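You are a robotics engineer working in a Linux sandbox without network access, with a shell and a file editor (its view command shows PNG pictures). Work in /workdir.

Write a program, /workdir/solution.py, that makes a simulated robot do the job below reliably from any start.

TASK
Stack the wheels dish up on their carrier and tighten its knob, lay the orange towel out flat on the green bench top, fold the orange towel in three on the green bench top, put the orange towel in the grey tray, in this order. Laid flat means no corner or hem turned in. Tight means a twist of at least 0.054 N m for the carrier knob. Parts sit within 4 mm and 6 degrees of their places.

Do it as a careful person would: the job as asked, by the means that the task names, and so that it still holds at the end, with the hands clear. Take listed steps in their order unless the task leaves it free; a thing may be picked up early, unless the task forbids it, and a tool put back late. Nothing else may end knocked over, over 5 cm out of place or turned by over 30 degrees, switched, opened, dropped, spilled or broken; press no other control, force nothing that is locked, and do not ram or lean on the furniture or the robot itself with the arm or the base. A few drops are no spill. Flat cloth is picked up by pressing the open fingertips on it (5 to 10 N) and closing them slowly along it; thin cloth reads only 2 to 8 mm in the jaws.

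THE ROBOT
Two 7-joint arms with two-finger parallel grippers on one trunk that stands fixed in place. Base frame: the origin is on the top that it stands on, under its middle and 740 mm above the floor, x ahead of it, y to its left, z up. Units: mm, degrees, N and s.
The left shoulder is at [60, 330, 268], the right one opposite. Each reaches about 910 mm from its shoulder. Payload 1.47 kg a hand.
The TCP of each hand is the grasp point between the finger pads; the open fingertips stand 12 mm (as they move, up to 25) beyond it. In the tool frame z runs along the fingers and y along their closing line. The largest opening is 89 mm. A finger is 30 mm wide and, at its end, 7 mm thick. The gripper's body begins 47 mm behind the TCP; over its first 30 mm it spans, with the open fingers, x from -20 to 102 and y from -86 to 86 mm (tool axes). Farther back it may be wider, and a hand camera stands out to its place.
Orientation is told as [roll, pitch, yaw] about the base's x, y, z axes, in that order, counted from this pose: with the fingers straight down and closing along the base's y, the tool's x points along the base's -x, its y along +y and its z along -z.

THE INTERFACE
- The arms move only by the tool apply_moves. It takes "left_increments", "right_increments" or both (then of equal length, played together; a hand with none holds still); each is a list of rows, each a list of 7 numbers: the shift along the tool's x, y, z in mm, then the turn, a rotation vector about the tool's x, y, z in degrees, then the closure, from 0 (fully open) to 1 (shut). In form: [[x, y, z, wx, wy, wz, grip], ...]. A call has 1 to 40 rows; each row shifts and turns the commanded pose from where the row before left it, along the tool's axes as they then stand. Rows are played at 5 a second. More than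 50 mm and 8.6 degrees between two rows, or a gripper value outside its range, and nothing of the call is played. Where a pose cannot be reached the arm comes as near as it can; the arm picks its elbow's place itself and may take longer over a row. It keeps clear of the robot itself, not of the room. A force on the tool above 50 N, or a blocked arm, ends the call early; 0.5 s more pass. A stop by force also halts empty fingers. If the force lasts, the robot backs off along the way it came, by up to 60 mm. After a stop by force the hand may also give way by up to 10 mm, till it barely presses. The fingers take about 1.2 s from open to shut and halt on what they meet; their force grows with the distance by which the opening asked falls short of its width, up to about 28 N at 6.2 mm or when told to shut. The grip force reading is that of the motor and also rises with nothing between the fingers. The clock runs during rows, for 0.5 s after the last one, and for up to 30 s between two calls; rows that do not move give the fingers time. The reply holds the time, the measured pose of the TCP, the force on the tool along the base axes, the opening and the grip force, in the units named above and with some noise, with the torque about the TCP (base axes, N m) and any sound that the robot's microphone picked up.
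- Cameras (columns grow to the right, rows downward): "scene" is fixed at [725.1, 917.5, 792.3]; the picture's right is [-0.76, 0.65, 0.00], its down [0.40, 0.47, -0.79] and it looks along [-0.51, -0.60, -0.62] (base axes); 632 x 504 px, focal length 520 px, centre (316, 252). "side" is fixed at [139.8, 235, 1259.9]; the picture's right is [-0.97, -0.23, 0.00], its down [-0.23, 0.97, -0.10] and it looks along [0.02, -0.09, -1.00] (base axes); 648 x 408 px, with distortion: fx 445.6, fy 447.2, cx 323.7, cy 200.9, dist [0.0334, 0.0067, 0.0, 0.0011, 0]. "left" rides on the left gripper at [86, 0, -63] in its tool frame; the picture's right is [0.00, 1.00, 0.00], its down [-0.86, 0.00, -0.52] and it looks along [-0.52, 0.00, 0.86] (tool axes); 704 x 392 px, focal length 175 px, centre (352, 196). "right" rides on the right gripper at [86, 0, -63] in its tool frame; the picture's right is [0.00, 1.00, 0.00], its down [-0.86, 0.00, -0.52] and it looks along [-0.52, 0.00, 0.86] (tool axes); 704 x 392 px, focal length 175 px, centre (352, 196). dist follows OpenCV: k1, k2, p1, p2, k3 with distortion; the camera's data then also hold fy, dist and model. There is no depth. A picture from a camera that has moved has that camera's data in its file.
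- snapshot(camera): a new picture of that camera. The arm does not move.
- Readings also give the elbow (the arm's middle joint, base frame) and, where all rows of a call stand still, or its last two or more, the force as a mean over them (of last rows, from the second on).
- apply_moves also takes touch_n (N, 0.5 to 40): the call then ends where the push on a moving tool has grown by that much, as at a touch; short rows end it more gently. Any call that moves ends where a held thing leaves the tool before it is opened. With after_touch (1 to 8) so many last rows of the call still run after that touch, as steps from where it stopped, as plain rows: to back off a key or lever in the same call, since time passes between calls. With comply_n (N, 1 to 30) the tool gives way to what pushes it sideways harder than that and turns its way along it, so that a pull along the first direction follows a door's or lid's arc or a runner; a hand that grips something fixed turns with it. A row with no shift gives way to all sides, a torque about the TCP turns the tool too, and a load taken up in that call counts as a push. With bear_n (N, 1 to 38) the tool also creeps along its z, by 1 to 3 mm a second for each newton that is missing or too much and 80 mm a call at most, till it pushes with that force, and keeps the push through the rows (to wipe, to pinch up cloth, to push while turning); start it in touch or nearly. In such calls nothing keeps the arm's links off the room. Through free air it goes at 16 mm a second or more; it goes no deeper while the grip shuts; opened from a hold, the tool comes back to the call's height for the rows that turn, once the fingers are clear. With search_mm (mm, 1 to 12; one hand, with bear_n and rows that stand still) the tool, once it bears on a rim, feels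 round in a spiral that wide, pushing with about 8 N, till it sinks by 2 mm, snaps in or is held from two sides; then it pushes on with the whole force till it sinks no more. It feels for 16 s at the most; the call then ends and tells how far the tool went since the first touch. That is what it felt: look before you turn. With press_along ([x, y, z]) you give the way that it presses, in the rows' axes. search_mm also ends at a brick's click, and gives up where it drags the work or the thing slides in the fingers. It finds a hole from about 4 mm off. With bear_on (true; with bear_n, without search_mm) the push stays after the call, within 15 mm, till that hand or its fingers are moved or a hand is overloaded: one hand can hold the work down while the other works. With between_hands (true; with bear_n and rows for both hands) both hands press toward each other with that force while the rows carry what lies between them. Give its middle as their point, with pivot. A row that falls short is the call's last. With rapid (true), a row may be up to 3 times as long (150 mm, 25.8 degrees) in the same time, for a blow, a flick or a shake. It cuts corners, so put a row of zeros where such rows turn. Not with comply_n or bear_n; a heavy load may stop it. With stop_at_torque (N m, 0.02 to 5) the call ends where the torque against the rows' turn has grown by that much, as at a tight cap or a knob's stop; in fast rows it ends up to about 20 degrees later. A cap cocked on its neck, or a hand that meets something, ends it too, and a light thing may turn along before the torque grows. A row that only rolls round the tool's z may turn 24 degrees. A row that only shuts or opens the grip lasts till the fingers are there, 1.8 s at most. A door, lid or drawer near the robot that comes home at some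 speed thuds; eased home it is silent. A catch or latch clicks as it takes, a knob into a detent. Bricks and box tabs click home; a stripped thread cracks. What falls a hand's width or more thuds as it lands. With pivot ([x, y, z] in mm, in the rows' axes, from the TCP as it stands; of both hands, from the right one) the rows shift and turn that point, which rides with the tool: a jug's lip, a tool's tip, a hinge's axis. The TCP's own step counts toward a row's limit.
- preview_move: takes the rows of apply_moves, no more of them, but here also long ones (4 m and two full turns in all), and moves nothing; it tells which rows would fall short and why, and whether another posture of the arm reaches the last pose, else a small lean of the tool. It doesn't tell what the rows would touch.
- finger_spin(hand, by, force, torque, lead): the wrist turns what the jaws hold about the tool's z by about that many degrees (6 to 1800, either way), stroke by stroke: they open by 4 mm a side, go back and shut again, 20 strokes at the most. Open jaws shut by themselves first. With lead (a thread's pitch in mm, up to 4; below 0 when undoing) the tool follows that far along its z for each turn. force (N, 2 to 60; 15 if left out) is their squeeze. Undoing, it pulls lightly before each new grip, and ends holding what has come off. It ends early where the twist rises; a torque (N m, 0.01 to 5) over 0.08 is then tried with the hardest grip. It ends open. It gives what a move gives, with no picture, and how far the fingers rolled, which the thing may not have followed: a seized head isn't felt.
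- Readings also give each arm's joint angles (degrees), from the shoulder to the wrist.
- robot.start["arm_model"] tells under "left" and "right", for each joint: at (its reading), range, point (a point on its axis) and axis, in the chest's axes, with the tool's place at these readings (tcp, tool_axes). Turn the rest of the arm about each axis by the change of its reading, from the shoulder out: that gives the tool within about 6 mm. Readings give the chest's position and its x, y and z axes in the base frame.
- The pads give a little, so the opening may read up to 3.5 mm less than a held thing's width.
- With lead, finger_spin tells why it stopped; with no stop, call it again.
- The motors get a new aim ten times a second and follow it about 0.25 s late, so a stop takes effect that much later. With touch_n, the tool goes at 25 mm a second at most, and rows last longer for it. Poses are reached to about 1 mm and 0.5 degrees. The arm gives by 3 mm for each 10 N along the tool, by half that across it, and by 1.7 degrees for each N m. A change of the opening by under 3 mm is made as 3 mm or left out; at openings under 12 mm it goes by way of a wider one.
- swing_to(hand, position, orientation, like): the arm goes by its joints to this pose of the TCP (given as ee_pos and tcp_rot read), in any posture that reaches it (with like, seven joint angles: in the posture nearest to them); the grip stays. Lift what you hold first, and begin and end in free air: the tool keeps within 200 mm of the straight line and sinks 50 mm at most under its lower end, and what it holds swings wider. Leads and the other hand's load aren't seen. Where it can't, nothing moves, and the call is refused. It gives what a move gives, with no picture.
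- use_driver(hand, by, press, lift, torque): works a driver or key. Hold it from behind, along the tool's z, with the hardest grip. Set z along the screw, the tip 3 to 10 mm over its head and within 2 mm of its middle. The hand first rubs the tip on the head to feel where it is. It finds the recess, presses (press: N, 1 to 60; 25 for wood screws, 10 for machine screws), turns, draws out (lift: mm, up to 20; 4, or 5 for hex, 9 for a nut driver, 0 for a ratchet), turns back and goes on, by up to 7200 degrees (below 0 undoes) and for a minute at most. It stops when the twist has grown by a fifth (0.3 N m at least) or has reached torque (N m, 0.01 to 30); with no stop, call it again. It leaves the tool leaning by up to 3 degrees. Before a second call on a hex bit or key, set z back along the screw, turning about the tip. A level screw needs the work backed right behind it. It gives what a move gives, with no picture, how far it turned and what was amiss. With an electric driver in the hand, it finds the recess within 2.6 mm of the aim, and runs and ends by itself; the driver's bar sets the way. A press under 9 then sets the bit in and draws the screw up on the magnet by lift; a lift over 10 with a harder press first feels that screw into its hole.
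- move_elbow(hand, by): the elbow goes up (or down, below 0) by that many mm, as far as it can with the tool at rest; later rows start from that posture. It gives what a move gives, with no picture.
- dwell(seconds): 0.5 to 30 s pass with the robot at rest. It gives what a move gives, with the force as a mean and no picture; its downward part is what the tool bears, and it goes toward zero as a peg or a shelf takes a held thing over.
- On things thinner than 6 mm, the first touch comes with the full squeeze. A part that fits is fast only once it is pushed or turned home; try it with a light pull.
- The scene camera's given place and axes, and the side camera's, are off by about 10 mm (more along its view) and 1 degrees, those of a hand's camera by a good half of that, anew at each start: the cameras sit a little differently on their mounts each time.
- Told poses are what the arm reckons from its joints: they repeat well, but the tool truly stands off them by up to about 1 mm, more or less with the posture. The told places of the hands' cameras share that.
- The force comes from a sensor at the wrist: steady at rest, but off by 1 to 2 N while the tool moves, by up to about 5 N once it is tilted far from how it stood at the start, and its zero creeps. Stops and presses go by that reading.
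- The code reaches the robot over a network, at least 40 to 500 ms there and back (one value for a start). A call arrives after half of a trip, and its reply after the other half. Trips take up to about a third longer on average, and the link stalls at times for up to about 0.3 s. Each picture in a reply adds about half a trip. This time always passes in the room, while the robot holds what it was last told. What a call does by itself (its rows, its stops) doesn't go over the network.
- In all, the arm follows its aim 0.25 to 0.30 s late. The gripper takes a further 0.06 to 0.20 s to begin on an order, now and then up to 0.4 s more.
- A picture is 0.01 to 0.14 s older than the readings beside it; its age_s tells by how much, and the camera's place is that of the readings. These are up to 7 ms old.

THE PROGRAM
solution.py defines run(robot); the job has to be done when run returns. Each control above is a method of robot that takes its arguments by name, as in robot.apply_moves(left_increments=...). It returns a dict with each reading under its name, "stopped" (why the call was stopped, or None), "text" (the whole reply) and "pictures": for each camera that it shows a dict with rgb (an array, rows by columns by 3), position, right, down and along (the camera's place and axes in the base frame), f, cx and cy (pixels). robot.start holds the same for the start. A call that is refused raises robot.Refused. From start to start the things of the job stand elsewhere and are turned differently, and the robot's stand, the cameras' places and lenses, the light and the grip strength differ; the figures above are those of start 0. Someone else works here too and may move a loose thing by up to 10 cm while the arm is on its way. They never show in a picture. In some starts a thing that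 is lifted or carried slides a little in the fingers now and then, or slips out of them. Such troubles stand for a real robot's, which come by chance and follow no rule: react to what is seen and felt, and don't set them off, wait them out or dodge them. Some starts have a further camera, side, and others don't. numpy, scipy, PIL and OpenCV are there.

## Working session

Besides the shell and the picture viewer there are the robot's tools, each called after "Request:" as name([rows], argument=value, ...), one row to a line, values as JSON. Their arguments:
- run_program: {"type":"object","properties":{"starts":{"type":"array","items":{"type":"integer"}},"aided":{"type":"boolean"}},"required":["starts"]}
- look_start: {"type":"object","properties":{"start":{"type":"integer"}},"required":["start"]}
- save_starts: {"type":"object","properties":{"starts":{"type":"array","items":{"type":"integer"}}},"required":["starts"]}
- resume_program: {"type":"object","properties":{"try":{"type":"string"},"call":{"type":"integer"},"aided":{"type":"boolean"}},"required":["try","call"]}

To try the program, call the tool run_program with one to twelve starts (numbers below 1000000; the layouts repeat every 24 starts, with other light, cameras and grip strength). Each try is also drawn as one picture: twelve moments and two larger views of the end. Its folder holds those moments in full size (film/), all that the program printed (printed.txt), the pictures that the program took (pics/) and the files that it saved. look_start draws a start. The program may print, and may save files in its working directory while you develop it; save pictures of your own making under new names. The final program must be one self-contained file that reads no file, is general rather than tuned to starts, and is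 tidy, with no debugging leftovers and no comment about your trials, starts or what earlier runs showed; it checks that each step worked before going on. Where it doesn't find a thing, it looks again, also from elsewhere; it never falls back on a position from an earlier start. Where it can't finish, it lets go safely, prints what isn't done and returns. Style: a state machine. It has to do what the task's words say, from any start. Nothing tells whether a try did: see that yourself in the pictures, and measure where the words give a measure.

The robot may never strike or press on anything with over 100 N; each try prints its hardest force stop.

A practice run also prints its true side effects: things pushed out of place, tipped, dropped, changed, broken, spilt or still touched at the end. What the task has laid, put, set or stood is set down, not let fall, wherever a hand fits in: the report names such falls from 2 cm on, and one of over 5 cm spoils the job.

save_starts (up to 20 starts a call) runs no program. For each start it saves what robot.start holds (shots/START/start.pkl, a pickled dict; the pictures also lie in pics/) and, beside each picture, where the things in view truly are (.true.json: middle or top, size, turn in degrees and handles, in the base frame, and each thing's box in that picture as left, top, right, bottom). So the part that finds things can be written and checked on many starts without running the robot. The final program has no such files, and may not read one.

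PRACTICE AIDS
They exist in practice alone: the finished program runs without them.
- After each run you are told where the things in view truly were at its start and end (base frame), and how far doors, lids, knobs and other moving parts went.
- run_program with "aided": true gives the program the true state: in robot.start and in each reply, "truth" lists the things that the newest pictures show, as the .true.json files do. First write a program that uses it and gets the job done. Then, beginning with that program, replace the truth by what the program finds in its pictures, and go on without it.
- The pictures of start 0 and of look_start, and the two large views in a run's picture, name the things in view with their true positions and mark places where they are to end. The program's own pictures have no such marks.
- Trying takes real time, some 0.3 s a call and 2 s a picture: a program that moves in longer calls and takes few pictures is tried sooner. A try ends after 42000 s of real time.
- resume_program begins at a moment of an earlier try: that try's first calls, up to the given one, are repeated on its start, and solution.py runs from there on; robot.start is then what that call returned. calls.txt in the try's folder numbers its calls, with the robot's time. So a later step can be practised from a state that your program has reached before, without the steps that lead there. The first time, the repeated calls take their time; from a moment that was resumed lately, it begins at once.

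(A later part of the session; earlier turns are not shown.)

```bash
cd /workdir; cat src/a_core.py
```

```text
"""Stack the wheels on their carrier and tighten its knob, then lay the towel out flat, fold it
in three and put it in the tray.

Units are mm, degrees and N, in the base frame. A pose is [x, y, z, heading, lean_x, lean_y]: the
TCP, the compass direction of the hand's camera side, and how far the wrist leans along x and y.
"""
import math
from collections import Counter, namedtuple
from enum import Enum, auto
from itertools import product

import cv2
import numpy as np
from scipy.optimize import least_squares
from scipy.spatial.transform import Rotation

# The robot.
HANDS = ("left", "right")
OTHER = {"left": "right", "right": "left"}
SIDE = {"left": 1.0, "right": -1.0}
SHOULDER = {"left": np.array([60.0, 330.0, 268.0]), "right": np.array([60.0, -330.0, 268.0])}
UPPER_ARM, FOREARM, WRIST_OFFSET, HAND_LENGTH = 297.7, 351.2, 76.0, 247.0
SHOULDER_HOUSING = 88.0  # how far its middle stands out to the inner side of the arm
WRIST_SPAN = (142.0, 638.0)  # least and greatest distance from the shoulder to the wrist
ROLL_LIMIT = 165.0
ELBOW_SWING_LIMIT = 120.0  # sideways from its highest place
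ELBOW_BACK_LIMIT = -100.0  # there is a wall behind the robot
OPEN = 88.9
CAMERA = (92.0, 0.0, -72.0)  # middle of a hand camera's housing, in the tool frame

# The things.
WHEEL_COUNT, WHEEL_RADIUS, WHEEL_HEIGHT = 4, 28.0, 26.0
HUB_RADIUS, HUB_HEIGHT = 22.5, 25.5
KNOB_RADIUS, KNOB_HEIGHT, KNOB_NECK, THREAD_PITCH = 14.5, 18.0, 5.0, 1.25
FOOT_RADIUS, FOOT_HEIGHT, ROD_TOP = 45.0, 14.0, 127.0
STACK_TOP = FOOT_HEIGHT + WHEEL_COUNT * WHEEL_HEIGHT
TOWEL_LENGTH, TOWEL_WIDTH = 356.0, 254.0
TRAY_LENGTH, TRAY_WIDTH, TRAY_HEIGHT, TRAY_FLOOR = 330.0, 200.0, 25.0, 4.0


class Setback(Exception):
    """A step went wrong in a way that is worth another attempt."""


class NoWay(Setback):
    """No clear way was found for an arm, and nothing has moved."""


# ---------------------------------------------------------------------------------- geometry

def wrap(angle, period=360.0):
    return (angle + period / 2) % period - period / 2


def length(vector):
    return np.linalg.norm(vector, axis=-1)


def unit(vector):
    return vector / np.maximum(length(vector), 1e-9)[..., None]


def compass(angle):
    return np.stack([np.cos(np.radians(angle)), np.sin(np.radians(angle))], axis=-1)


def bearing(vector):
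    return np.degrees(np.arctan2(vector[..., 1], vector[..., 0]))


def turned(points, angle):
    return np.asarray(points) @ np.array([compass(angle), compass(angle + 90)])


def azimuth(hand, point):
    return bearing(point[..., :2] - SHOULDER[hand][:2])


def at_height(point, z):
    return np.array([point[0], point[1], z], float)


def shifted(pose, shift):
    """The pose moved by an (x, y) or (x, y, z) shift."""
    moved = np.array(pose, float)
    moved[..., :len(shift)] += shift
    return moved


def raised(pose, by):
    return shifted(pose, (0.0, 0.0, by))


def axes_of(pose):
    """The tool's axes, as columns, for one pose or an array of them."""
    flat = np.reshape(pose, (-1, 6))
    cos, sin = compass(flat[:, 3]).T
    zero = np.zeros(len(flat))
    upright = np.stack([cos, sin, zero, sin, -cos, zero, zero, zero, zero - 1], -1).reshape(-1, 3, 3)
    lean = Rotation.from_rotvec(np.stack([-flat[:, 5], flat[:, 4], zero], -1), degrees=True)
    return (lean.as_matrix() @ upright).reshape(np.shape(pose)[:-1] + (3, 3))


def pose_of(position, axes):
    up = -axes[:, 2]
    lean = unit(up[:2]) * math.degrees(math.atan2(length(up[:2]), up[2]))
    side = Rotation.from_rotvec([lean[1], -lean[0], 0.0], degrees=True).apply(axes[:, 0])
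    return np.array([*position, bearing(side), *lean])


def pose_holding(point, offset, heading, lean=(0.0, 0.0)):
    """The pose(s) at which the tool-frame point `offset` lies at `point`."""
    shape = np.broadcast_shapes(np.shape(point)[:-1], np.shape(heading), np.shape(lean)[:-1])
    pose = np.zeros(shape + (6,))
    pose[..., 3], pose[..., 4:] = heading, lean
    pose[..., :3] = point - point_on(pose, offset)
    return pose


def point_on(pose, offset):
    """Where the tool-frame point `offset` lies at this pose."""
    return pose[..., :3] + (axes_of(pose) @ np.asarray(offset, float)[..., None])[..., 0]


def offset_of(pose, point):
    return axes_of(pose).T @ (point - pose[:3])


def tip_length(opening):
    """How far the fingertips stand beyond the TCP; they swing out on 55 mm links."""
    return math.sqrt(55.0 ** 2 - (opening / 2 - 9.0) ** 2) - 30.0


def resampled(path, count):
    """`count` evenly numbered points along a sequence of poses or points."""
    path = np.asarray(path, float)
    where = np.linspace(0, len(path) - 1, count)
    return np.stack([np.interp(where, np.arange(len(path)), column) for column in path.T], -1)


# --------------------------------------------------------------------------- room for the arms

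class Block(namedtuple("Block", "centre radius top half angle", defaults=((0.0, 0.0), 0.0))):
    """An upright obstacle: a rectangle with the given half sides, grown by a radius."""

    def gap(self, points):
        """Distance in plan from the points to the outline, negative inside."""
        along = compass(self.angle)
        x, y = points[..., 0] - self.centre[0], points[..., 1] - self.centre[1]
        u = np.abs(x * along[0] + y * along[1]) - self.half[0]
        v = np.abs(y * along[0] - x * along[1]) - self.half[1]
        return corner_distance(u, v) - self.radius

    def distance(self, points):
        return corner_distance(self.gap(points), points[..., 2] - self.top)


def corner_distance(u, v):
    return np.hypot(np.maximum(u, 0), np.maximum(v, 0)) + np.minimum(np.maximum(u, v), 0)


TRUNK = [Block((0.0, 0.0), 26.0, 1500.0), Block((0.0, 0.0), 48.0, 100.0),
         Block((-12.0, 0.0), 4.0, 130.0, (78.0, 26.0))]
PEDESTALS = [Block(SHOULDER[hand][:2], radius, top) for hand in HANDS
             for radius, top in ((50.0, 320.0), (64.0, 12.0))]


def hand_balls(opening, load):
    """Balls [x, y, z, radius] in the tool frame that cover the hand, its camera and a round load."""
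    y, z = opening / 2, tip_length(opening)
    balls = [(*CAMERA, 28), (58, 0, -103, 18), (-48, 0, -105, 30),
             (0, 0, -145, 48), (0, 0, -200, 48), (0, 0, -250, 50)] + ([(0, 0, 19, load)] if load else [])
    for s in (-1, 1):
        balls += [(8, s * (y + 4), z - 7, 7), (-8, s * (y + 4), z - 7, 7), (0, s * (y + 7), z - 30, 15),
                  (0, s * (y + 20), z - 58, 22), (0, s * 25, -85, 38)]
    return np.array(balls, float)


def posture(hand, pose, axes):
    """Wrist and elbow of the elbow-up posture, and the mm of reach that it has to spare."""
    shoulder, tool_z = SHOULDER[hand], axes[..., 2]
    heel = pose[..., :3] - HAND_LENGTH * tool_z
    outward = unit((heel - shoulder) * [1, 1, 0])
    wrist = heel - WRIST_OFFSET * unit(outward - (outward * tool_z).sum(-1, keepdims=True) * tool_z)
    span, ahead = length(wrist - shoulder), ((wrist - shoulder) * outward).sum(-1)
    bend = np.arccos(np.clip((UPPER_ARM ** 2 + span ** 2 - FOREARM ** 2) / (2 * UPPER_ARM * span), -1, 1))
    rise = (np.arctan2(wrist[..., 2] - shoulder[2], ahead) + bend)[..., None]
    elbow = shoulder + UPPER_ARM * (np.cos(rise) * outward + np.sin(rise) * [0, 0, 1])
    spare = np.minimum.reduce([span - WRIST_SPAN[0], WRIST_SPAN[1] - span, ahead - 110.0, wall_gap(elbow, outward) - 5.0])
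    return wrist, elbow, spare


def wall_gap(elbow, outward):
    """Room between the wall and the elbow, whose housing stands out to the side of the arm."""
    return elbow[..., 0] - 30.0 * np.abs(outward[..., 1]) - ELBOW_BACK_LIMIT


class Body:
    """One arm as a set of balls, at a pose or an array of poses."""

    def __init__(self, hand, pose, opening, load=0.0, first_joint=None):
        self.hand, self.pose = hand, pose
        axes, balls = axes_of(pose), hand_balls(opening, load)
        wrist, elbow, self.spare = posture(hand, pose, axes)
        outer_side = SIDE[hand] * unit(np.cross([0, 0, 1], wrist - SHOULDER[hand]))
        housing = -outer_side if first_joint is None else np.append(compass(-SIDE[hand] * (first_joint + 90.0)), 0.0)
        links = [wrist + 60.0 * outer_side, SHOULDER[hand] + SHOULDER_HOUSING * housing]
        links += [wrist + t * (elbow - wrist) for t in (0.0, 0.25, 0.5, 0.75, 1.0)]
        links += [elbow + t * (SHOULDER[hand] - elbow) for t in (0.3, 0.6, 1.0)]
        self.in_hand = len(balls)
        self.centres = np.concatenate([pose[..., None, :3] + balls[:, :3] @ np.swapaxes(axes, -1, -2),
                                       np.stack(links, -2)], -2)
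        self.radii = np.concatenate([balls[:, 3], [55, 62, 58, 58, 58, 62, 68, 62, 62, 75]])

    def roll(self):
        """How far the last joint may be turned; a sideways lean turns it, the more so with an inward one."""
        ahead, lean = azimuth(self.hand, self.centres[..., 5, :]), self.pose[..., 4:]
        outward, sideways = (lean * compass(ahead)).sum(-1), (lean * compass(ahead + 90.0)).sum(-1)
        upright = self.pose[..., 3] - ahead
        return np.maximum(np.abs(upright), np.abs(upright - sideways * np.clip(1.0 - 0.05 * outward, 0.7, 2.5)))

    def room(self, blocks):
        """The least margin at each pose: of reach, of wrist roll and to the obstacles."""
        count = self.in_hand
        hand, radii = self.centres[..., :count, :], self.radii[:count]
        margins = [self.spare, ROLL_LIMIT - self.roll(),
                   hand[..., 0, 2] - radii[0], (hand[..., 0] - radii).min(-1) - ELBOW_BACK_LIMIT + 50.0,
                   (length(hand - SHOULDER[self.hand]) - radii).min(-1) - 90.0]
        other_arm = Block(SHOULDER[OTHER[self.hand]][:2], 76.0, 600.0)
        margins += [(block.distance(self.centres) - self.radii).min(-1) for block in TRUNK]
        margins += [(block.distance(hand) - radii).min(-1) for block in [other_arm, *PEDESTALS, *blocks]]
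        return np.minimum.reduce(margins)

    def gap_to(self, other):
        apart = length(self.centres[..., :, None, :] - other.centres[..., None, :, :])
        return (apart - self.radii[:, None] - other.radii).min((-1, -2))


def arc(hand, start, goal, bulge, delay):
    """Poses from start to goal that go round the shoulder rather than past it. A `delay` over 1 puts off the roll."""
    def polar(pose):
        angle = azimuth(hand, pose)
        return [angle, length(pose[:2] - SHOULDER[hand][:2]), pose[2], pose[3] - angle,
                pose[4:] @ compass(angle), pose[4:] @ compass(angle + 90)]

    count = 2 + int(max(length(goal[:3] - start[:3]) / 55.0, length(goal[3:] - start[3:]) / 20.0, bulge / 20.0))
    angle, reach, z, roll, out, across = resampled([polar(start), polar(goal)], count).T
    part = np.linspace(0.0, 1.0, count)
    reach = reach + bulge * np.sin(math.pi * part)
    roll = roll[0] + (roll[-1] - roll[0]) * part / (part + delay * (1.0 - part))
    lean = compass(angle) * out[:, None] + compass(angle + 90) * across[:, None]
    return np.column_stack([SHOULDER[hand][:2] + compass(angle) * reach[:, None], z, angle + roll, lean])


def within_reach(hand, point, nearest, farthest):
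    """The point, moved along the line from the shoulder until it lies at a fitting distance."""
    away = point[:2] - SHOULDER[hand][:2]
    return SHOULDER[hand][:2] + unit(away) * np.clip(length(away), nearest, farthest)


def routes(hand, start, goal):
    """Ways from start to goal, the shortest first."""
    for level in (0.0, 125.0, 205.0, 280.0):
        if 0.0 < level <= min(start[2], goal[2]):
            continue
        for nearest in (300.0, 0.0)[level == 0.0:]:
            first, last = (np.array([*within_reach(hand, pose, nearest, math.inf), level, *pose[3:]])
                           if pose[2] < level else pose for pose in (start, goal))
            climb = resampled([start, first], 1 + math.ceil(length(first - start) / 55.0))
            sink = resampled([last, goal], 1 + math.ceil(length(last - goal) / 55.0))
            for delay, bulge in product((1.0, 5.0, 0.2), (0.0, 80.0, 160.0, -80.0)):
                yield np.concatenate([climb[:-1], arc(hand, first, last, bulge, delay), sink[1:]])


# ------------------------------------------------------------------------------------ motion

class Linkage:
    """Foresees how an arm's joints follow the tool, each step with the least change of angles."""

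    def __init__(self, hand, model, chest):
        self.hand, self.rest, self.axes = hand, np.array(model["at"]), unit(np.array(model["axis"]))
        self.points = np.array(model["point"]) + chest
        self.tcp, self.tool_axes = np.array(model["tcp"]) + chest, np.array(model["tool_axes"]).T

    def frames(self, angles):
        """A point on each joint's axis, these axes, the TCP and the tool's axes."""
        turn, shift, points, axes = np.eye(3), np.zeros(3), [], []
        joints = Rotation.from_rotvec(self.axes * (angles - self.rest)[:, None], degrees=True).as_matrix()
        for point, axis, joint in zip(self.points, self.axes, joints):
            points.append(turn @ point + shift)
            axes.append(turn @ axis)
            turn, shift = turn @ joint, shift + turn @ (point - joint @ point)
        return np.array(points), np.array(axes), turn @ self.tcp + shift, turn @ self.tool_axes

    def clear_steps(self, angles, poses):
        """How many steps the arm can take along the poses before its elbow swings aside or nears the wall."""
        angles, joints = np.array(angles, float), []
        for pose, goal in zip(poses, axes_of(poses)):
            for part in (0.34, 0.5, 1.0):
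                points, axes, tcp, tool_axes = self.frames(angles)
                lack = np.concatenate([pose[:3] - tcp, Rotation.from_matrix(goal @ tool_axes.T).as_rotvec()])
                rates = np.vstack([np.cross(axes, tcp - points).T, axes.T])
                angles += part * np.degrees(np.linalg.pinv(rates) @ lack).clip(-30.0, 30.0)
            joints.append(self.frames(angles)[0])
        elbows, wrists = np.array(joints)[:, 3], np.array(joints)[:, 5]
        outward = unit((wrists - SHOULDER[self.hand])[:, :2])
        gap, aside = wall_gap(elbows, outward), np.abs(((elbows - SHOULDER[self.hand])[:, :2] * turned(outward, 90.0)).sum(1))
        cramped = (gap < min(0.0, gap[0] - 5.0)) | (aside > max(ELBOW_SWING_LIMIT, aside[0] + 40.0))
        return cramped.argmax() - 1 if cramped.any() else len(poses) - 1


class Arms:
    """Moves the two arms by poses in the base frame and keeps their latest readings."""

    def __init__(self, robot):
        self.robot, self.reading = robot, robot.start
        self.linkage = {hand: Linkage(hand, robot.start["arm_model"][hand], robot.start["chest position"])
                        for hand in HANDS}
        self.aim = {hand: self.pose(hand) for hand in HANDS}
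        self.opening = {hand: self.width(hand) for hand in HANDS}

    def pose(self, hand):
        turn = Rotation.from_euler("xyz", self.reading[hand + "_tcp_rot"], degrees=True)
        pose = pose_of(self.reading[hand + "_ee_pos"], turn.as_matrix() * [-1, 1, -1])
        by_joint = azimuth(hand, pose) + SIDE[hand] * self.reading[hand + "_joint angles"][6]
        pose[3] = by_joint + wrap(pose[3] - by_joint)
        return pose

    def width(self, hand):
        return float(np.clip(self.reading[hand + "_gripper_width"], 0.0, OPEN))

    def force(self, hand):
        return np.array(self.reading.get(hand + "_mean force", self.reading[hand + "_contact_force"]))

    def holds(self, hand):
        return self.opening[hand] == 0.0 and self.width(hand) > 1.15

    def body(self, hand):
        return Body(hand, self.aim[hand], self.width(hand), first_joint=self.reading[hand + "_joint angles"][0])

    def note(self, reply, hands=()):
        """Take in a reply. A hand that was stopped or fell short goes on from where it is."""
        self.reading = reply
        for hand in hands:
            pose = self.pose(hand)
            if reply["stopped"] or length(pose - self.aim[hand]) > 8.0:
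                self.aim[hand] = pose
        return reply["stopped"]

    def take_over(self, reply, hand):
        """Go on from wherever a built-in skill has left the hand."""
        self.reading = reply
        self.aim[hand] = self.pose(hand)

    def rest(self, seconds):
        self.note(self.robot.dwell(seconds=seconds))

    def follow(self, paths, opening=None, step=40.0, turn=8.0, **options):
        """Lead each hand through its poses, in step with the other. Returns why it stopped, or None.

        `opening` and `step` (mm a row) are one value, or one for each pose.
        """
        count = len(next(iter(paths.values())))
        steps = np.broadcast_to(step, count)
        tracks = {hand: [np.append(self.aim[hand], self.opening[hand])] for hand in paths}
        for index in range(count):
            goals = {hand: np.append(path[index], self.opening[hand] if opening is None
                                     else np.broadcast_to(opening, count)[index]) for hand, path in paths.items()}
            changes = [goals[hand] - tracks[hand][-1] for hand in paths]
            rows = max(max(length(c[:3]) / steps[index], length(c[3:6]) / turn) for c in changes)
            for hand, track in tracks.items():
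                track.extend(resampled([track[-1], goals[hand]], max(1, math.ceil(rows - 1e-6)) + 1)[1:])
        return self.play({hand: np.array(track) for hand, track in tracks.items()}, options)

    def play(self, tracks, options):
        """Send the tracks in calls of up to 40 rows, raising an elbow where it would stray too far."""
        first, last, lifted = 0, len(next(iter(tracks.values()))) - 1, set()
        while first < last:
            clear = {hand: self.linkage[hand].clear_steps(self.reading[hand + "_joint angles"], track[first:first + 41, :6])
                     for hand, track in tracks.items()}
            cramped = min(clear, key=clear.get)
            end = first + max(clear[cramped], int((cramped, first) in lifted))
            if end > first:
                rows = {hand + "_increments": self.rows(track[first:end + 1]) for hand, track in tracks.items()}
                reply = self.robot.apply_moves(**rows, **options)
                for hand, track in tracks.items():
                    self.aim[hand], self.opening[hand] = track[end, :6].copy(), track[end, 6]
                if self.note(reply, tracks):
                    return reply["stopped"]
            if end < min(first + 40, last):
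                lifted.add((cramped, end))
                self.note(self.robot.move_elbow(hand=cramped, by=250))
            first = end
        return None

    @staticmethod
    def rows(track):
        axes = axes_of(track[:, :6])
        into_tool = np.swapaxes(axes[:-1], 1, 2)
        shifts = (into_tool @ np.diff(track[:, :3], axis=0)[..., None])[..., 0]
        turns = Rotation.from_matrix(into_tool @ axes[1:]).as_rotvec(degrees=True)
        closures = np.clip(1.0 - track[1:, 6] / OPEN, 0.0, 1.0)
        return np.column_stack([shifts, turns, closures]).round(4).tolist()

    def move(self, hand, *poses, **how):
        return self.follow({hand: poses}, **how)

    def grip(self, hand, opening):
        return self.move(hand, self.aim[hand], opening=opening)

    def settle(self, hand, pose):
        """Go to a nearby pose in free air and work off what the arm lacks of it."""
        self.move(hand, pose, step=15.0)
        lack = pose - self.pose(hand)
        if length(lack[:2]) > 1.5 or length(lack[4:]) > 1.0:
            self.move(hand, self.aim[hand] + 0.7 * lack)

    def route(self, hand, goal, blocks, opening, load, other):
        """The first way to the goal with room to spare, else the roomiest: (margin, poses)."""
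        best = (-math.inf, None)
        for path in routes(hand, self.aim[hand], goal):
            body = Body(hand, resampled(path, 3 * len(path) - 2), opening, load)
            room = np.minimum(body.room(blocks), body.gap_to(other))
            margin = room.min() - min(room[0] - 2.0, room[-1] - 2.0, 12.0)
            if margin > best[0]:
                best = (margin, path)
            if margin >= 0.0:
                break
        return best

    def travel(self, goals, blocks, opening=None, load=0.0):
        """Bring one hand or both through free air to their goals."""
        if not goals:
            return
        wide = {hand: max(self.width(hand), opening or 0.0) for hand in HANDS}
        now = {hand: self.body(hand) for hand in HANDS}
        then = {hand: Body(hand, goals[hand], wide[hand]) if hand in goals else now[hand] for hand in HANDS}

        def way(hand, bodies):
            return self.route(hand, goals[hand], blocks, wide[hand], load, bodies[OTHER[hand]])

        late = {hand: way(hand, then) for hand in goals}
        count = max(len(path) for _, path in late.values())
        stages = [{hand: resampled(path, count) for hand, (_, path) in late.items()}]
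        margin = min(margin for margin, _ in late.values())
        if len(goals) == 2:
            gaps = Body("left", stages[0]["left"], wide["left"]).gap_to(Body("right", stages[0]["right"], wide["right"]))
            if gaps.min() < min(gaps[0], gaps[-1], 40.0) - 2.0 or margin < 0.0:
                early = {hand: way(hand, now) for hand in HANDS}
                lead = max(HANDS, key=lambda hand: min(early[hand][0], late[OTHER[hand]][0]))
                margin = min(early[lead][0], late[OTHER[lead]][0])
                stages = [{lead: early[lead][1]}, {OTHER[lead]: late[OTHER[lead]][1]}]
        if margin < -12.0:
            raise NoWay("there is no clear way for the arm")
        pace = dict(step=45.0, turn=15.0) if load else dict(step=70.0, turn=23.0)
        for stage in stages:
            paths = {hand: [*path[1:], path[-1]] for hand, path in stage.items()}
            stopped = self.follow(paths, opening, rapid=True, **pace)
            if stopped:
                raise Setback(stopped)
        for hand, goal in goals.items():
            if 8.0 < length(self.pose(hand) - goal) < 80.0:
                self.move(hand, goal, step=15.0, turn=4.0)
            if length(self.pose(hand) - goal) > 8.0:
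                raise Setback(f"the {hand} arm fell short of its goal")
```

```bash
cd /workdir; cat src/b_vision.py
```

```text
# ------------------------------------------------------------------------------------ vision

class View:
    """A picture with its camera, corrected by `mount` (shift and rotation vector, camera axes)."""

    def __init__(self, picture, mount=np.zeros(6)):
        self.picture = picture
        self.position, self.axes = mounted(*told_place(picture), mount)
        self.focal = np.array([picture["f"], picture.get("fy", picture["f"])])
        self.middle = np.array([picture["cx"], picture["cy"]]) - 0.5
        image = cv2.GaussianBlur(np.asarray(picture["rgb"], np.float32), (0, 0), 0.7)
        self.red, self.green, self.blue = cv2.split(image)

    def project(self, points):
        local = (points - self.position) @ self.axes
        return self.middle + self.focal * local[..., :2] / np.maximum(local[..., 2:], 1.0)

    def on_plane(self, pixels, z):
        """Where the rays through these pixels meet the level z, in plan."""
        flat = (np.asarray(pixels, float) - self.middle) / self.focal
        rays = flat @ self.axes[:, :2].T + self.axes[:, 2]
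        return self.position[:2] + rays[..., :2] * (z - self.position[2]) / np.minimum(rays[..., 2:], -1e-3)

    def sample(self, image, points, outside=np.nan):
        pixels = np.clip(self.project(points), -1e4, 1e4).astype(np.float32)
        grid = pixels.reshape(pixels.shape[0], -1, 2)
        values = cv2.remap(np.asarray(image, np.float32), grid, None, cv2.INTER_LINEAR, borderValue=outside)
        return values.reshape(pixels.shape[:-1])

    def shows(self, points):
        """Whether the points lie within the picture and clear of the hand's own fingers."""
        column, row = np.moveaxis(self.project(points), -1, 0)
        aside, below = np.abs(column - self.middle[0]) / self.focal[0], (row - self.middle[1]) / self.focal[1]
        inside = (np.minimum(column, row) > 2) & (column < self.red.shape[1] - 3) & (row < self.red.shape[0] - 3)
        return inside & ((below < 0.24) | (aside > 0.45 + below))

    def greenness(self):
        return np.clip(np.minimum(2 * self.green - self.red - self.blue, 5 * (self.green - self.red)), 0, None)

    def warmth(self):
        return (self.red - self.green - 0.6 * np.maximum(self.green - self.blue, 0)) / (self.red + 15)

    def bench_mask(self):
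        return (self.greenness() > 0.17 * self.green + 2) & (self.blue > 0.55 * self.green) & (self.green > 35)

    def hub_mask(self):
        return (self.blue < 0.72 * self.green - 8) & (self.green > 0.83 * self.red) & (self.green < 1.1 * self.red)

    def knob_mask(self):
        return (self.warmth() > 0.28) & (self.green - self.blue < 0.16 * (self.red - self.blue))

    def dark_mask(self):
        return ~self.bench_mask() & ~self.towel_mask() & (self.green < 135)

    def towel_mask(self):
        return self.warmth() > 0.15


def told_place(picture):
    axes = np.column_stack([picture["right"], picture["down"], picture["along"]])
    return np.array(picture["position"], float), axes


def mounted(position, axes, mount):
    return position + axes @ mount[:3], axes @ Rotation.from_rotvec(mount[3:], degrees=True).as_matrix()


def blobs(mask, least):
    """The pixels (column, row) of each patch of the mask, the largest first."""
    _, labels, stats, _ = cv2.connectedComponentsWithStats(mask.astype(np.uint8))
    sizes = stats[1:, cv2.CC_STAT_AREA]
    return [np.argwhere(labels == index + 1)[:, ::-1] for index in np.argsort(-sizes)[:20] if sizes[index] >= least]


def level_grid(low, high, cell, z):
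    x, y = np.meshgrid(np.arange(low[0], high[0], cell), np.arange(low[1], high[1], cell))
    return np.stack([x, y, np.full_like(x, z)], -1)


Fit = namedtuple("Fit", "centre angle grown share")


def round_rim(radius):
    normals = compass(np.arange(0.0, 360.0, 4.0))
    return radius * normals, normals


def oblong_rim(long_side, short_side):
    points, normals = [], []
    for angle in (0.0, 90.0, 180.0, 270.0):
        for t in np.linspace(-0.85, 0.85, 22):
            points.append((compass(angle) + t * compass(angle + 90)) * [long_side / 2, short_side / 2])
            normals.append(compass(angle))
    return np.array(points), np.array(normals)


def fit_prism(view, feature, rim, heights, centre, angle=0.0, reach=8.0):
    """Fit the silhouette of an upright prism to where `feature` falls off most steeply outward."""
    centre, grown, share = np.array(centre[:2], float), 0.0, 0.0
    for span in (reach, reach / 2, 0.0):
        arms, normals = turned(rim[0], angle), turned(rim[1], angle)
        facing = ((view.position[:2] - centre - arms) * normals).sum(1) > 0
        points = np.column_stack([centre + arms, np.where(facing, *heights)])
        outward = np.column_stack([normals, np.zeros(len(normals))])
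        per_mm = np.maximum(length(view.project(points + outward) - view.project(points)), 0.1)
        offsets = np.maximum(span, 2.5 / per_mm)[:, None] * np.linspace(-1, 1, 41)
        profile = view.sample(feature, points[:, None] + offsets[..., None] * outward[:, None])
        fall = np.nan_to_num(profile[:, :-4] - profile[:, 4:]).clip(0)
        steepest = fall.argmax(1)
        near = np.abs(offsets[:, 2:-2] - offsets[np.arange(len(fall)), steepest + 2][:, None]) * per_mm[:, None] < 2.0
        mass = (fall - 0.5 * fall.max(1, keepdims=True)).clip(0) * near + 1e-9
        found = (mass * offsets[:, 2:-2]).sum(1) / mass.sum(1)
        slope = fall.max(1) / ((offsets[:, 4] - offsets[:, 0]) * per_mm)
        clear = slope > max(0.3 * np.percentile(slope, 75), 2.5)
        if clear.sum() < 12:
            return Fit(centre, angle, grown, 0.0)
        lever = np.radians(arms[:, 0] * normals[:, 1] - arms[:, 1] * normals[:, 0])
        terms = np.column_stack([normals, lever, np.ones(len(normals))])
        change, scale = np.zeros(4), np.maximum(0.5, 0.6 / per_mm)
        for softness in (8.0, 4.0, 2.0, 1.0, 1.0, 1.0):
            weights = clear / scale ** 2 / (1 + ((found - terms @ change) / (softness * scale)) ** 2) ** 2
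            prior = np.diag([1e-6, 1e-6, 1e-6, 0.02 * weights.sum() + 1e-6])
            change = np.linalg.solve(terms.T * weights @ terms + prior, terms.T * weights @ found)
        centre, angle, grown = centre + change[:2], angle + change[2], change[3]
        share = np.mean(clear & (np.abs(found - terms @ change) < 1.6 * scale))
    return Fit(centre, angle, grown, share)


def fit_hub(view, centre, z=HUB_HEIGHT):
    return fit_prism(view, view.red + view.green - 1.5 * view.blue, round_rim(HUB_RADIUS), (z, z), centre, reach=6.0)


def fit_knob(view, centre, z=0.0):
    heights = (z + KNOB_NECK, z + KNOB_HEIGHT)
    return fit_prism(view, view.red - view.green, round_rim(KNOB_RADIUS), heights, centre, reach=6.0)


def fit_foot(view, centre):
    return fit_prism(view, -view.green - 2 * view.greenness(), round_rim(FOOT_RADIUS), (0.0, FOOT_HEIGHT), centre)


class Bench:
    """The outline of the green top, as far as the views show it."""

    def __init__(self, views):
        points = [view.on_plane(patch, 0.0) for view in views for patch in blobs(view.bench_mask(), 1500)]
        if not points:
            raise Setback("the bench top is not in view")
        points = np.concatenate(points)
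        points = points[length(points) < 1500].astype(np.float32)
        self.corners = cv2.convexHull(points)[:, 0].astype(float)
        self.inward = turned(unit(np.roll(self.corners, -1, 0) - self.corners), 90.0)
        self.low, self.high = self.corners.min(0), self.corners.max(0)

    def margin(self, points):
        """How far inside the outline the points lie."""
        return (points[..., :2] @ self.inward.T - (self.corners * self.inward).sum(1)).min(-1)


def ring_share(view, mask, centre, radius, z):
    """How much of a level circle the mask covers."""
    ring = centre + round_rim(radius)[0]
    return view.sample(mask, np.column_stack([ring, np.full(len(ring), z)]), 0.0).mean()


def find_hubs(view, bench, z=HUB_HEIGHT):
    """Fits of the yellow hubs at this level."""
    fits = []
    for patch in blobs(view.hub_mask(), 25):
        points = view.on_plane(patch, z)
        centre = (points.min(0) + points.max(0)) / 2
        if bench.margin(centre) > -10 and 28 < np.ptp(points, axis=0).max() < 65:
            fit = fit_hub(view, centre, z)
            if fit.share > 0.6 and abs(fit.grown) < 2.5 and all(length(fit.centre - f.centre) > 30 for f in fits):
                fits.append(fit)
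    return fits


def patch_middle(mask, near):
    """The pixel in the middle of the mask's patch around the given pixel; NaN where there is none."""
    whole = cv2.morphologyEx(mask.astype(np.uint8), cv2.MORPH_OPEN, np.ones((2, 2)))
    moments = [cv2.moments(cv2.convexHull(patch.astype(np.float32))) for patch in blobs(whole, 150)]
    middles = [np.array([m["m10"], m["m01"]]) / m["m00"] for m in moments if m["m00"] > 0]
    return next((middle for middle in middles if length(middle - near) < 25.0), np.full(2, np.nan))


def find_knobs(view, bench):
    fits = []
    for patch in blobs(view.knob_mask(), 15):
        points = view.on_plane(patch, KNOB_HEIGHT - 4.0)
        if bench.margin(points.mean(0)) > -10 and 18 < np.ptp(points, axis=0).max() < 75:
            fit = fit_knob(view, points.mean(0))
            red = ring_share(view, view.knob_mask(), fit.centre, 9.0, KNOB_HEIGHT)
            on_hub = ring_share(view, view.hub_mask(), fit.centre, 24.0, KNOB_HEIGHT)
            if fit.share > 0.6 and abs(fit.grown) < 2.5 and red > 0.7 and on_hub < 0.3:
                fits.append(fit)
    return fits


def is_foot(view, fit, least_share):
    green = ring_share(view, view.bench_mask(), fit.centre, FOOT_RADIUS - 9.0, FOOT_HEIGHT / 2)
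    return fit.share > least_share and -3.5 < fit.grown < 1.5 and green < 0.17 and view.shows(at_height(fit.centre, 0.0))


def count_stack(view, carrier):
    """How many wheels are on the carrier, by the level at which a hub fits over its foot."""
    misfits = [4.0]
    for count in range(1, WHEEL_COUNT + 1):
        fit = fit_hub(view, carrier, hub_level(count))
        seen = fit.share > 0.45 and ring_share(view, view.hub_mask(), fit.centre, 19.0, hub_level(count)) > 0.4
        misfits.append(0.5 * length(fit.centre - carrier) + abs(fit.grown) if seen else math.inf)
    return int(np.argmin(misfits))


def hub_level(count):
    """Height of the top hub when so many wheels are on the carrier."""
    return FOOT_HEIGHT + (count - 1) * WHEEL_HEIGHT + HUB_HEIGHT


def shape_match(evidence, shape, cell):
    """At each cell of a plan, the mean evidence within the shape less that just around it."""
    reach = cell * math.ceil((length(np.array(shape.half)) + shape.radius + 22.0) / cell)
    gap = shape.gap(level_grid((-reach, -reach), (reach + 1, reach + 1), cell, 0.0))
    inside, around = gap < 0, (gap >= 0) & (gap < 22.0)
    return cv2.filter2D(evidence, -1, inside / inside.sum() - around / around.sum(), borderType=cv2.BORDER_CONSTANT)


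def find_carriers(view, bench):
    """Fits of the carrier's dark round foot, bare or under its wheels."""
    cell = 3.0
    grid = level_grid(bench.low, bench.high, cell, 0.0)
    dark = view.dark_mask()
    covered = np.minimum(view.sample(dark, grid, 0.0), view.sample(dark, grid + [0, 0, FOOT_HEIGHT], 0.0))
    match = shape_match(covered * (bench.margin(grid) > 0), Block((0, 0), FOOT_RADIUS - 2.0, 0.0), cell)
    places = list(grid[(match == cv2.dilate(match, np.ones((15, 15)))) & (match > 0.55) & view.shows(grid)][:12])
    places += [fit.centre for count in range(WHEEL_COUNT) for fit in find_hubs(view, bench, hub_level(count + 1))]
    fits = [fit_foot(view, place) for place in places
            if min(block.gap(place) for block in TRUNK + PEDESTALS) > FOOT_RADIUS - 10]
    return [fit for fit in fits if is_foot(view, fit, 0.57)]


def find_towels(view, bench):
    fits = []
    for patch in blobs(view.towel_mask(), 300):
        points = view.on_plane(patch, 10.0)
        points = points[bench.margin(points) > 0]
        if len(points) > len(patch) / 2 and cv2.contourArea(cv2.convexHull(points.astype(np.float32))) > 6000.0:
            fits.append(Fit(points.mean(0), 0.0, 0.0, min(len(points) / 8000.0, 1.0)))
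    return fits


def tray_outline(tray):
    return Block(tray.centre, 0.0, TRAY_HEIGHT, (TRAY_LENGTH / 2, TRAY_WIDTH / 2), tray.angle)


def tray_walls(tray):
    sides = ((TRAY_LENGTH, TRAY_WIDTH), (TRAY_WIDTH, TRAY_LENGTH)) * 2
    return [Block(tray.centre + compass(tray.angle + 90.0 * index) * (across / 2 - 2.5), 3.0, TRAY_HEIGHT,
                  (2.5, along / 2), tray.angle + 90.0 * index) for index, (across, along) in enumerate(sides)]


def find_trays(view, bench):
    cell = 6.0
    grid = level_grid(bench.low, bench.high, cell, TRAY_HEIGHT - 5)
    grey = ~view.bench_mask() & (view.green > 40) & (np.abs(view.red - view.blue) < 0.3 * view.green)
    evidence = view.sample(grey * 1.0 - view.bench_mask(), grid, 0.0) * (bench.margin(grid) > 0)
    best = (-math.inf, None, None)
    for angle in np.arange(-90.0, 90.0, 4.0):
        match = shape_match(evidence, tray_outline(Fit((0, 0), angle, 0.0, 0.0)), cell)
        if match.max() > best[0]:
            best = (match.max(), grid.reshape(-1, 3)[match.argmax()], angle)
    fit = fit_prism(view, -150 * view.greenness() / (view.green + 20), oblong_rim(TRAY_LENGTH, TRAY_WIDTH),
                    (0.0, TRAY_HEIGHT), best[1], best[2], reach=20.0)
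    return [fit] if best[0] > 1.1 and fit.share > 0.5 and abs(fit.grown) < 8.0 else []


Corner = namedtuple("Corner", "point inward angle arms merit index")
Oblong = namedtuple("Oblong", "centre angle length width")


def oblong_corners(oblong, inset=0.0):
    """Far left, far right, near left and near right corner, looking along the oblong's angle."""
    half = np.array([oblong.length, oblong.width]) / 2 - inset
    return oblong.centre + turned(np.array([(1, 1), (1, -1), (-1, 1), (-1, -1)]) * half, oblong.angle)


class Outline:
    """The towel's outline in plan, counterclockwise, as one view shows it."""

    STEP = 2.0

    def __init__(self, view, near, z=2.0):
        grid = level_grid(near - 330.0, near + 330.0, 1.0, z)
        mask = (view.sample(view.warmth(), grid, -1.0) > 0.12).astype(np.uint8)
        loops = cv2.findContours(mask, cv2.RETR_EXTERNAL, cv2.CHAIN_APPROX_NONE)[0]
        loop = max(loops, key=cv2.contourArea, default=None)
        if loop is None or cv2.contourArea(loop) < 6000.0:
            raise Setback("the towel is not where it was")
        closed = np.concatenate([loop[:1, 0], loop[::-1, 0]]) + grid[0, 0, :2]
        run = np.concatenate([[0.0], np.cumsum(length(np.diff(closed, axis=0)))])
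        points = np.stack([np.interp(np.arange(0.0, run[-1], self.STEP), run, axis) for axis in closed.T], -1)
        self.points = (np.roll(points, 1, 0) + 2 * points + np.roll(points, -1, 0)) / 4
        self.area = cv2.contourArea(loop)
        self.is_whole = view.shows(np.column_stack([points, np.full(len(points), z)])).all()
        centre, sides, angle = cv2.minAreaRect(self.points.astype(np.float32))
        self.box = Oblong(np.array(centre), wrap(angle + 90.0 * (sides[1] > sides[0]), 180.0), max(sides), min(sides))

    def depth(self, point):
        """How far inside the outline the point lies."""
        return cv2.pointPolygonTest(self.points.astype(np.float32), tuple(map(float, point[:2])), True)

    def tip(self, way):
        """The point that lies farthest along the bearing."""
        return self.points[(self.points @ compass(way)).argmax()]

    def hollow(self, one, two):
        """How far the outline falls short of the straight line between two of its points."""
        return max(-self.depth(point) for point in resampled([one, two], 25))

    def is_still_in(self, view, near):
        """Whether a later view shows this outline around the given point."""
        points = level_grid(near - 48.0, near + 49.0, 6.0, 2.0).reshape(-1, 3)
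        depths = np.array([self.depth(point) for point in points])
        parallax = 8.0 if self.area > 0.85 * self.box.length * self.box.width else 18.0
        telling = view.shows(points) & (np.abs(depths) > parallax)
        cloth = view.sample(view.towel_mask(), points, 0.0) > 0.5
        return cloth[telling & (depths > 0)].sum() >= 0.75 * (telling & (depths > 0)).sum() and (
            cloth[telling & (depths < 0)].sum() <= 0.3 * (telling & (depths < 0)).sum())

    def corners(self):
        """The tips of the outline; their merit is near 1 where they look like a corner of the cloth."""
        points = self.points
        turn = wrap(bearing(np.roll(points, -9, 0) - points) - bearing(points - np.roll(points, 9, 0)))
        peaks = (turn > 32.0) & (turn == np.max([np.roll(turn, by) for by in range(-8, 9)], axis=0))
        corners = []
        for index in np.flatnonzero(peaks):
            sides = [points[(index + way * np.arange(2, 46)) % len(points)] for way in (1, -1)]
            arms = [unit(side[10] - side[1]) for side in sides]
            straight = [self.straight_run(side) for side in sides]
            angle = (bearing(arms[1]) - bearing(arms[0])) % 360.0
            merit = math.exp(-((angle - 88.0) / 26.0) ** 2) * (0.3 + 0.4 * min(straight) + 0.3 * max(straight))
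            corners.append(Corner(points[index], compass(bearing(arms[0]) + angle / 2), angle, arms, merit, index))
        return corners

    @staticmethod
    def straight_run(side):
        """The part of a stretch of outline that runs straight from its start."""
        for end in range(4, len(side)):
            if np.abs((side[:end] - side[0]) @ turned(unit(side[end] - side[0]), 90.0)).max() > 2.5:
                return end / len(side)
        return 1.0


class HandEye:
    """Works out how the hand cameras really sit, from hubs seen from several poses."""

    SPREAD = np.array([6.0, 6.0, 8.0, 0.8, 0.8, 0.8])

    def __init__(self):
        self.mount = {hand: np.zeros(6) for hand in HANDS}
        self.marks = {hand: [] for hand in HANDS}
        self.sightings = {hand: [] for hand in HANDS}

    def is_known(self, hand):
        return len(self.sightings[hand]) >= 2 * len(self.marks[hand]) + 2

    def learn(self, hand, view, fits):
        marks = self.marks[hand]
        for fit in fits:
            if fit.share < 0.85:
                continue
            gate = (0.03 if self.is_known(hand) else 0.12) * length(at_height(fit.centre, 0) - view.position)
            gaps = [length(mark - fit.centre) for mark in marks] + [gate]
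            index = int(np.argmin(gaps))
            if index == len(marks):
                marks.append(fit.centre)
            pixel = view.project(at_height(fit.centre, HUB_HEIGHT))
            self.sightings[hand].append((index, *told_place(view.picture), pixel))
        if len(self.sightings[hand]) > len(marks):
            self.solve(hand, view)

    def solve(self, hand, lens):
        index, positions, axes, pixels = (np.array(column) for column in zip(*self.sightings[hand]))

        def misses(unknowns):
            places, turns = mounted(positions, axes, unknowns[:6])
            hubs = np.column_stack([unknowns[6:].reshape(-1, 2)[index], np.full(len(index), HUB_HEIGHT)])
            local = ((hubs - places)[:, None] @ turns)[:, 0]
            miss = (lens.middle + lens.focal * local[:, :2] / local[:, 2:] - pixels) / (0.25 + 40.0 / local[:, 2:])
            return np.concatenate([miss.ravel(), unknowns[:6] / self.SPREAD])

        guess = np.concatenate([self.mount[hand], np.ravel(self.marks[hand])])
        answer = least_squares(misses, guess, loss="soft_l1", f_scale=2.0, max_nfev=25).x
        self.mount[hand], self.marks[hand] = answer[:6], list(answer[6:].reshape(-1, 2))
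```

```bash
cd /workdir; cat src/c_cell.py src/z_run.py
```

```text
# ------------------------------------------------------------------------- what is on the bench

HEADINGS = np.arange(-150.0, 151.0, 7.5)  # counted from the direction in which the arm points
MID_BENCH = np.array([340.0, 0.0])
SLOPES_IN_VIEW = (-0.92, 0.26)  # of a hand camera's rays, toward its side
ASIDE = 70.0  # how far an arm turns outward to make way for the other


def upright_over(hand, point, z, roll=0.0):
    return np.array([point[0], point[1], z, azimuth(hand, point) + roll, 0.0, 0.0])


def parked(hand):
    return upright_over(hand, SHOULDER[hand][:2] + 430.0 * compass(46.0 * SIDE[hand]), 240.0)


def aside(hand):
    return upright_over(hand, SHOULDER[hand][:2] + 465.0 * compass(ASIDE * SIDE[hand]), 240.0)


class Cell:
    """What is known of the things on the bench, and the means to look at them again."""

    def __init__(self, robot):
        self.robot, self.arms, self.hand_eye = robot, Arms(robot), HandEye()
        self.bench = self.carrier = self.knob = self.tray = self.towel = None
        self.wheels, self.missed_pinches, self.stacked, self.surveys = [], [], 0, 0

    def look(self, hand):
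        return View(self.robot.snapshot(camera=hand)["pictures"][hand], self.hand_eye.mount[hand])

    def blocks(self, but=None):
        """The rigid things as obstacles, but for the one at the given place."""
        blocks = [Block(wheel, WHEEL_RADIUS, WHEEL_HEIGHT) for wheel in self.wheels]
        if self.knob is not None:
            blocks.append(Block(self.knob, KNOB_RADIUS, KNOB_HEIGHT))
        if self.carrier is not None:
            blocks += [Block(self.carrier, FOOT_RADIUS, FOOT_HEIGHT),
                       Block(self.carrier, WHEEL_RADIUS, hub_level(self.stacked)),
                       Block(self.carrier, KNOB_RADIUS, STACK_TOP + KNOB_HEIGHT)]
        if self.tray is not None:
            blocks += tray_walls(self.tray)
        return [block for block in blocks if but is None or length(block.centre - but) > 1.0]

    def clearance(self, points):
        """How far the points lie from the bench's edge and from all that stands on it."""
        blocks = self.blocks() + TRUNK + PEDESTALS + ([] if self.tray is None else [tray_outline(self.tray)])
        return np.minimum.reduce([block.gap(points) for block in blocks] + [self.bench.margin(points)])

    def floor(self, point):
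        return TRAY_FLOOR if self.tray is not None and tray_outline(self.tray).gap(point) < 0.0 else 0.0

    def go(self, goals, **how):
        """Bring the hands to their goals; a hand without one waits at the side."""
        arms = self.arms
        idle = {hand: parked(hand) for hand in HANDS if hand not in goals
                and min(length(arms.aim[hand] - pose) for pose in (parked(hand), aside(hand))) > 10.0}
        for hand, goal in goals.items():
            if OTHER[hand] not in goals and length(goal[:2] - SHOULDER[OTHER[hand]][:2]) < 250.0:
                arms.travel(idle, self.blocks(), **how)
                self.make_way(OTHER[hand], goal)
                idle = {}
        try:
            arms.travel({**idle, **goals}, self.blocks(), **how)
        except NoWay:
            arms.travel({hand: parked(hand) for hand in {**idle, **goals}}, self.blocks(), load=how.get("load", 0.0))
            arms.travel(goals, self.blocks(), **how)

    def make_way(self, hand, point):
        """Turn the housing on a waiting arm's shoulder away from a point where the other hand works."""
        toward, pose = SIDE[hand] * azimuth(hand, point), aside(hand)
        first_joint = -90.0 - toward + (95.0 if toward > -30.0 else -95.0)
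        if abs(self.arms.reading[hand + "_joint angles"][0] - first_joint) > 25.0:
            orientation = Rotation.from_matrix(axes_of(pose) * [-1, 1, -1]).as_euler("xyz", degrees=True)
            like = [float(first_joint), 0.0, float(-ASIDE - first_joint), 117.0, 0.0, 63.0, 0.0]
            reply = self.robot.swing_to(hand=hand, position=pose[:3].tolist(), orientation=orientation.tolist(), like=like)
            self.arms.take_over(reply, hand)

    def free_hands(self):
        """Set down whatever the hands hold, open them and draw them up clear of the things."""
        arms = self.arms
        lowered = {hand: [raised(arms.aim[hand], min(30.0 - arms.aim[hand][2], 0.0))] for hand in HANDS if arms.holds(hand)}
        if lowered:
            arms.follow(lowered, step=5.0, touch_n=5.0)
        for hand in HANDS:
            aim = arms.aim[hand]
            arms.move(hand, aim, raised(aim, np.clip(175.0 - aim[2], 0.0, 70.0)),
                      opening=min(arms.width(hand) + 24.0, OPEN), step=20.0)

    def look_down_on(self, points, z, ahead=0.0, hands=HANDS):
        """Get the points into one picture, with their middle about `ahead` of the TCP on the camera's side."""
        middle, options = np.mean(points, axis=0), []
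        for hand in hands:
            poses = np.array([upright_over(hand, within_reach(hand, middle + shift, 300.0, 640.0), z, roll)
                              for shift in level_grid((-120, -120), (161, 121), 40.0, 0.0).reshape(-1, 3)[:, :2] for roll in HEADINGS])
            side, present = compass(poses[:, 3]), self.arms.aim[hand]
            slopes = (((points - poses[:, None, :2]) * side[:, None]).sum(-1) - CAMERA[0]) / (z - CAMERA[2])
            score = (np.minimum(Body(hand, poses, self.arms.width(hand)).room(self.blocks()), 20.0)
                     - 80.0 * np.abs(slopes - np.clip(slopes, *SLOPES_IN_VIEW)).max(1)
                     - 0.06 * length(poses[:, :2] + ahead * side - middle)
                     - 0.02 * np.abs(poses[:, 3] - present[3]) - 0.003 * length(poses[:, :2] - present[:2])
                     - 10.0 * (length(poses[:, :2] - SHOULDER[OTHER[hand]][:2]) < 250.0))
            options.append((score.max(), hand, poses[score.argmax()]))
        _, hand, pose = max(options, key=lambda option: option[0])
        self.go({hand: pose})
        return self.look(hand)

    def survey(self):
        """Look over the whole bench, each time from other places."""
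        ahead, roll = [(365.0, 0.0), (330.0, 90.0), (430.0, -45.0)][self.surveys % 3]
        self.surveys += 1
        pictures = []
        for middle in (165.0, -165.0):
            self.go({hand: np.array([ahead, middle + 285.0 * SIDE[hand], 320.0, roll * SIDE[hand], 0.0, 0.0])
                     for hand in HANDS}, opening=OPEN)
            pictures += [(hand, self.look(hand).picture) for hand in HANDS]
        self.take_stock(pictures)
        for hand in reversed(HANDS):
            if self.wheels and not self.hand_eye.is_known(hand):
                self.calibrate(hand)
                self.take_stock(pictures)

    def take_stock(self, pictures):
        views = [View(picture, self.hand_eye.mount[hand]) for hand, picture in pictures]
        self.bench = Bench(views)

        def best_first(finder):
            found = [(fit, view) for view in views for fit in finder(view, self.bench)]
            found.sort(key=lambda pair: length(pair[0].centre - pair[1].position[:2]) - 400.0 * pair[0].share)
            return [fit for fit, _ in found]

        self.carrier = next((fit.centre for fit in best_first(find_carriers)), None)
        self.knob = next((fit.centre for fit in best_first(find_knobs)), None)
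        self.towel = next((fit.centre for fit in best_first(find_towels)), None)
        self.tray = next(iter(best_first(find_trays)), None)
        self.wheels = []
        for fit in best_first(self.loose_hubs):
            if all(length(fit.centre - wheel) > 45.0 for wheel in self.wheels):
                self.wheels.append(fit.centre)

    def loose_hubs(self, view, bench):
        fits = find_hubs(view, bench)
        if self.carrier is None or not self.stacked:
            return fits
        top = view.on_plane(view.project(at_height(self.carrier, hub_level(self.stacked))), HUB_HEIGHT)
        return [fit for fit in fits if length(fit.centre - top) > 35.0]

    def calibrate(self, hand):
        wheel = min(self.wheels, key=lambda wheel: length(wheel - (380.0, 130.0 * SIDE[hand])))
        over = within_reach(hand, np.maximum(wheel, (290.0, -np.inf)), 330.0, 620.0)
        for z, roll in ((250.0, 0.0), (165.0, 110.0), (165.0, 0.0), (165.0, -110.0)):
            self.go({hand: upright_over(hand, over, z, roll)})
            view = self.look(hand)
            self.hand_eye.learn(hand, view, self.loose_hubs(view, self.bench))

    def see_wheel(self, hand, near):
        """Where the wheel that was last seen at `near` lies now, or None."""
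        view = self.look(hand)
        self.hand_eye.learn(hand, view, self.loose_hubs(view, self.bench))
        seen = [fit.centre for fit in self.loose_hubs(View(view.picture, self.hand_eye.mount[hand]), self.bench)]
        self.wheels = [wheel for wheel in self.wheels if length(wheel - near) > 1.0]
        fresh = [place for place in seen if length(place - near) < 150.0
                 and all(length(place - wheel) > WHEEL_RADIUS for wheel in self.wheels)]
        found = min(fresh, key=lambda place: length(place - near), default=None)
        if found is not None:
            self.wheels.append(found)
        return found

    def see_knob(self, hand, near):
        fits = find_knobs(self.look(hand), self.bench)
        self.knob = min((fit.centre for fit in fits), key=lambda place: length(place - near), default=None)
        return self.knob

    def look_at_tray(self):
        """Look down on the tray and note where it stands now; returns the view."""
        if self.tray is None:
            raise Setback("the tray is not in view")
        view = self.look_down_on(oblong_corners(Oblong(*self.tray[:2], TRAY_LENGTH, TRAY_WIDTH), -40.0), 260.0)
        fits = find_trays(view, self.bench)
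        if not fits:
            raise Setback("the tray is not where it was")
        self.tray = fits[0]
        return view

    def notice_moves(self, view):
        """Follow the tray and the carrier where the view shows them well away from where they stood."""
        for fit in find_trays(view, self.bench):
            if self.tray is None or 12.0 < length(fit.centre - self.tray.centre) < 130.0:
                print("DEV tray moved", self.tray, fit)
                self.tray = fit
        places = [fit.centre for fit in find_carriers(view, self.bench)]
        nearest = min(places, key=lambda place: length(place - self.carrier), default=self.carrier)
        if 15.0 < length(nearest - self.carrier) < 130.0:
            print("DEV carrier moved", self.carrier, nearest)
            self.carrier = nearest

    def see_carrier(self, view):
        """Note where the carrier stands now; tell whether it is in the view."""
        fits = [fit_foot(view, self.carrier)]
        if not is_foot(view, fits[0], 0.45):
            fits = find_carriers(view, self.bench)
        if fits:
            self.carrier = min(fits, key=lambda fit: length(fit.centre - self.carrier)).centre
        return bool(fits)


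# ----------------------------------------------------------------------------- state machine

MOST_VISITS = {State.FREE_HANDS: 12, State.SET_ASIDE: 14, State.LIFT_TOWEL: 20, State.STOW_TOWEL: 6}


class Job:
    def __init__(self, robot):
        self.robot, self.cell = robot, Cell(robot)
        self.carrier, self.towel = CarrierWork(self.cell), TowelWork(self.cell)
        self.handlers = {
            State.SURVEY: self.survey,
            State.CHECK_CARRIER: self.carrier.check_carrier,
            State.PICK_PART: self.carrier.pick_part,
            State.SET_ASIDE: self.carrier.set_aside,
            State.BRING_OVER_ROD: self.carrier.bring_over_rod,
            State.THREAD_WHEEL: self.carrier.thread_wheel,
            State.START_KNOB: self.carrier.start_knob,
            State.TIGHTEN_KNOB: self.carrier.tighten_knob,
            State.CHECK_TOWEL: self.towel.check_towel,
            State.LIFT_TOWEL: self.towel.lift_towel,
            State.LAY_TOWEL: self.towel.lay_towel,
            State.SMOOTH_TOWEL: self.towel.smooth_towel,
            State.FOLD_TOWEL: self.towel.fold_towel,
            State.STOW_TOWEL: self.towel.stow_towel,
            State.CHECK_TRAY: self.towel.check_tray,
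            State.FREE_HANDS: self.free_hands,
        }

    def survey(self):
        self.cell.survey()
        if self.cell.carrier is None:
            raise Setback("the carrier is not in view")
        return State.CHECK_TOWEL if self.carrier.knob_is_tight else State.CHECK_CARRIER

    def free_hands(self):
        self.cell.free_hands()
        return State.SURVEY

    def step(self, state):
        """Run one state and return the next."""
        try:
            return self.handlers[state]()
        except (Setback, self.robot.Refused) as trouble:
            print(f"{state.name}: {trouble}")
        if state is State.BRING_OVER_ROD and self.carrier.holds_part():
            return State.SET_ASIDE
        if state in (State.LIFT_TOWEL, State.LAY_TOWEL) and self.towel.hangs_by_one_hand():
            return State.LAY_TOWEL
        return State.FREE_HANDS

    def undone(self):
        steps = {"stack the wheels": self.cell.stacked == WHEEL_COUNT, "tighten the knob": self.carrier.knob_is_tight,
                 "lay the towel out flat": self.towel.was_flat, "fold the towel in three": self.towel.folds == 2,
                 "put the towel in the tray": self.towel.is_stowed}
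        return [step for step, done in steps.items() if not done]

    def run(self):
        state, visits = State.SURVEY, Counter()
        while state is not State.DONE and visits[state] < MOST_VISITS.get(state, 40):
            visits[state] += 1
            print("DEV", state.name, self.robot.n, self.cell.arms.reading["clock"], self.cell.stacked, self.cell.carrier)
            state = self.step(state)
        try:
            self.cell.free_hands()
            self.cell.go({})
        except (Setback, self.robot.Refused) as trouble:
            print(f"The arms are not parked: {trouble}")
        print("Not done: " + ", ".join(self.undone()) if self.undone() else "The job is done.")


def run(robot):
    Job(robot).run()
```

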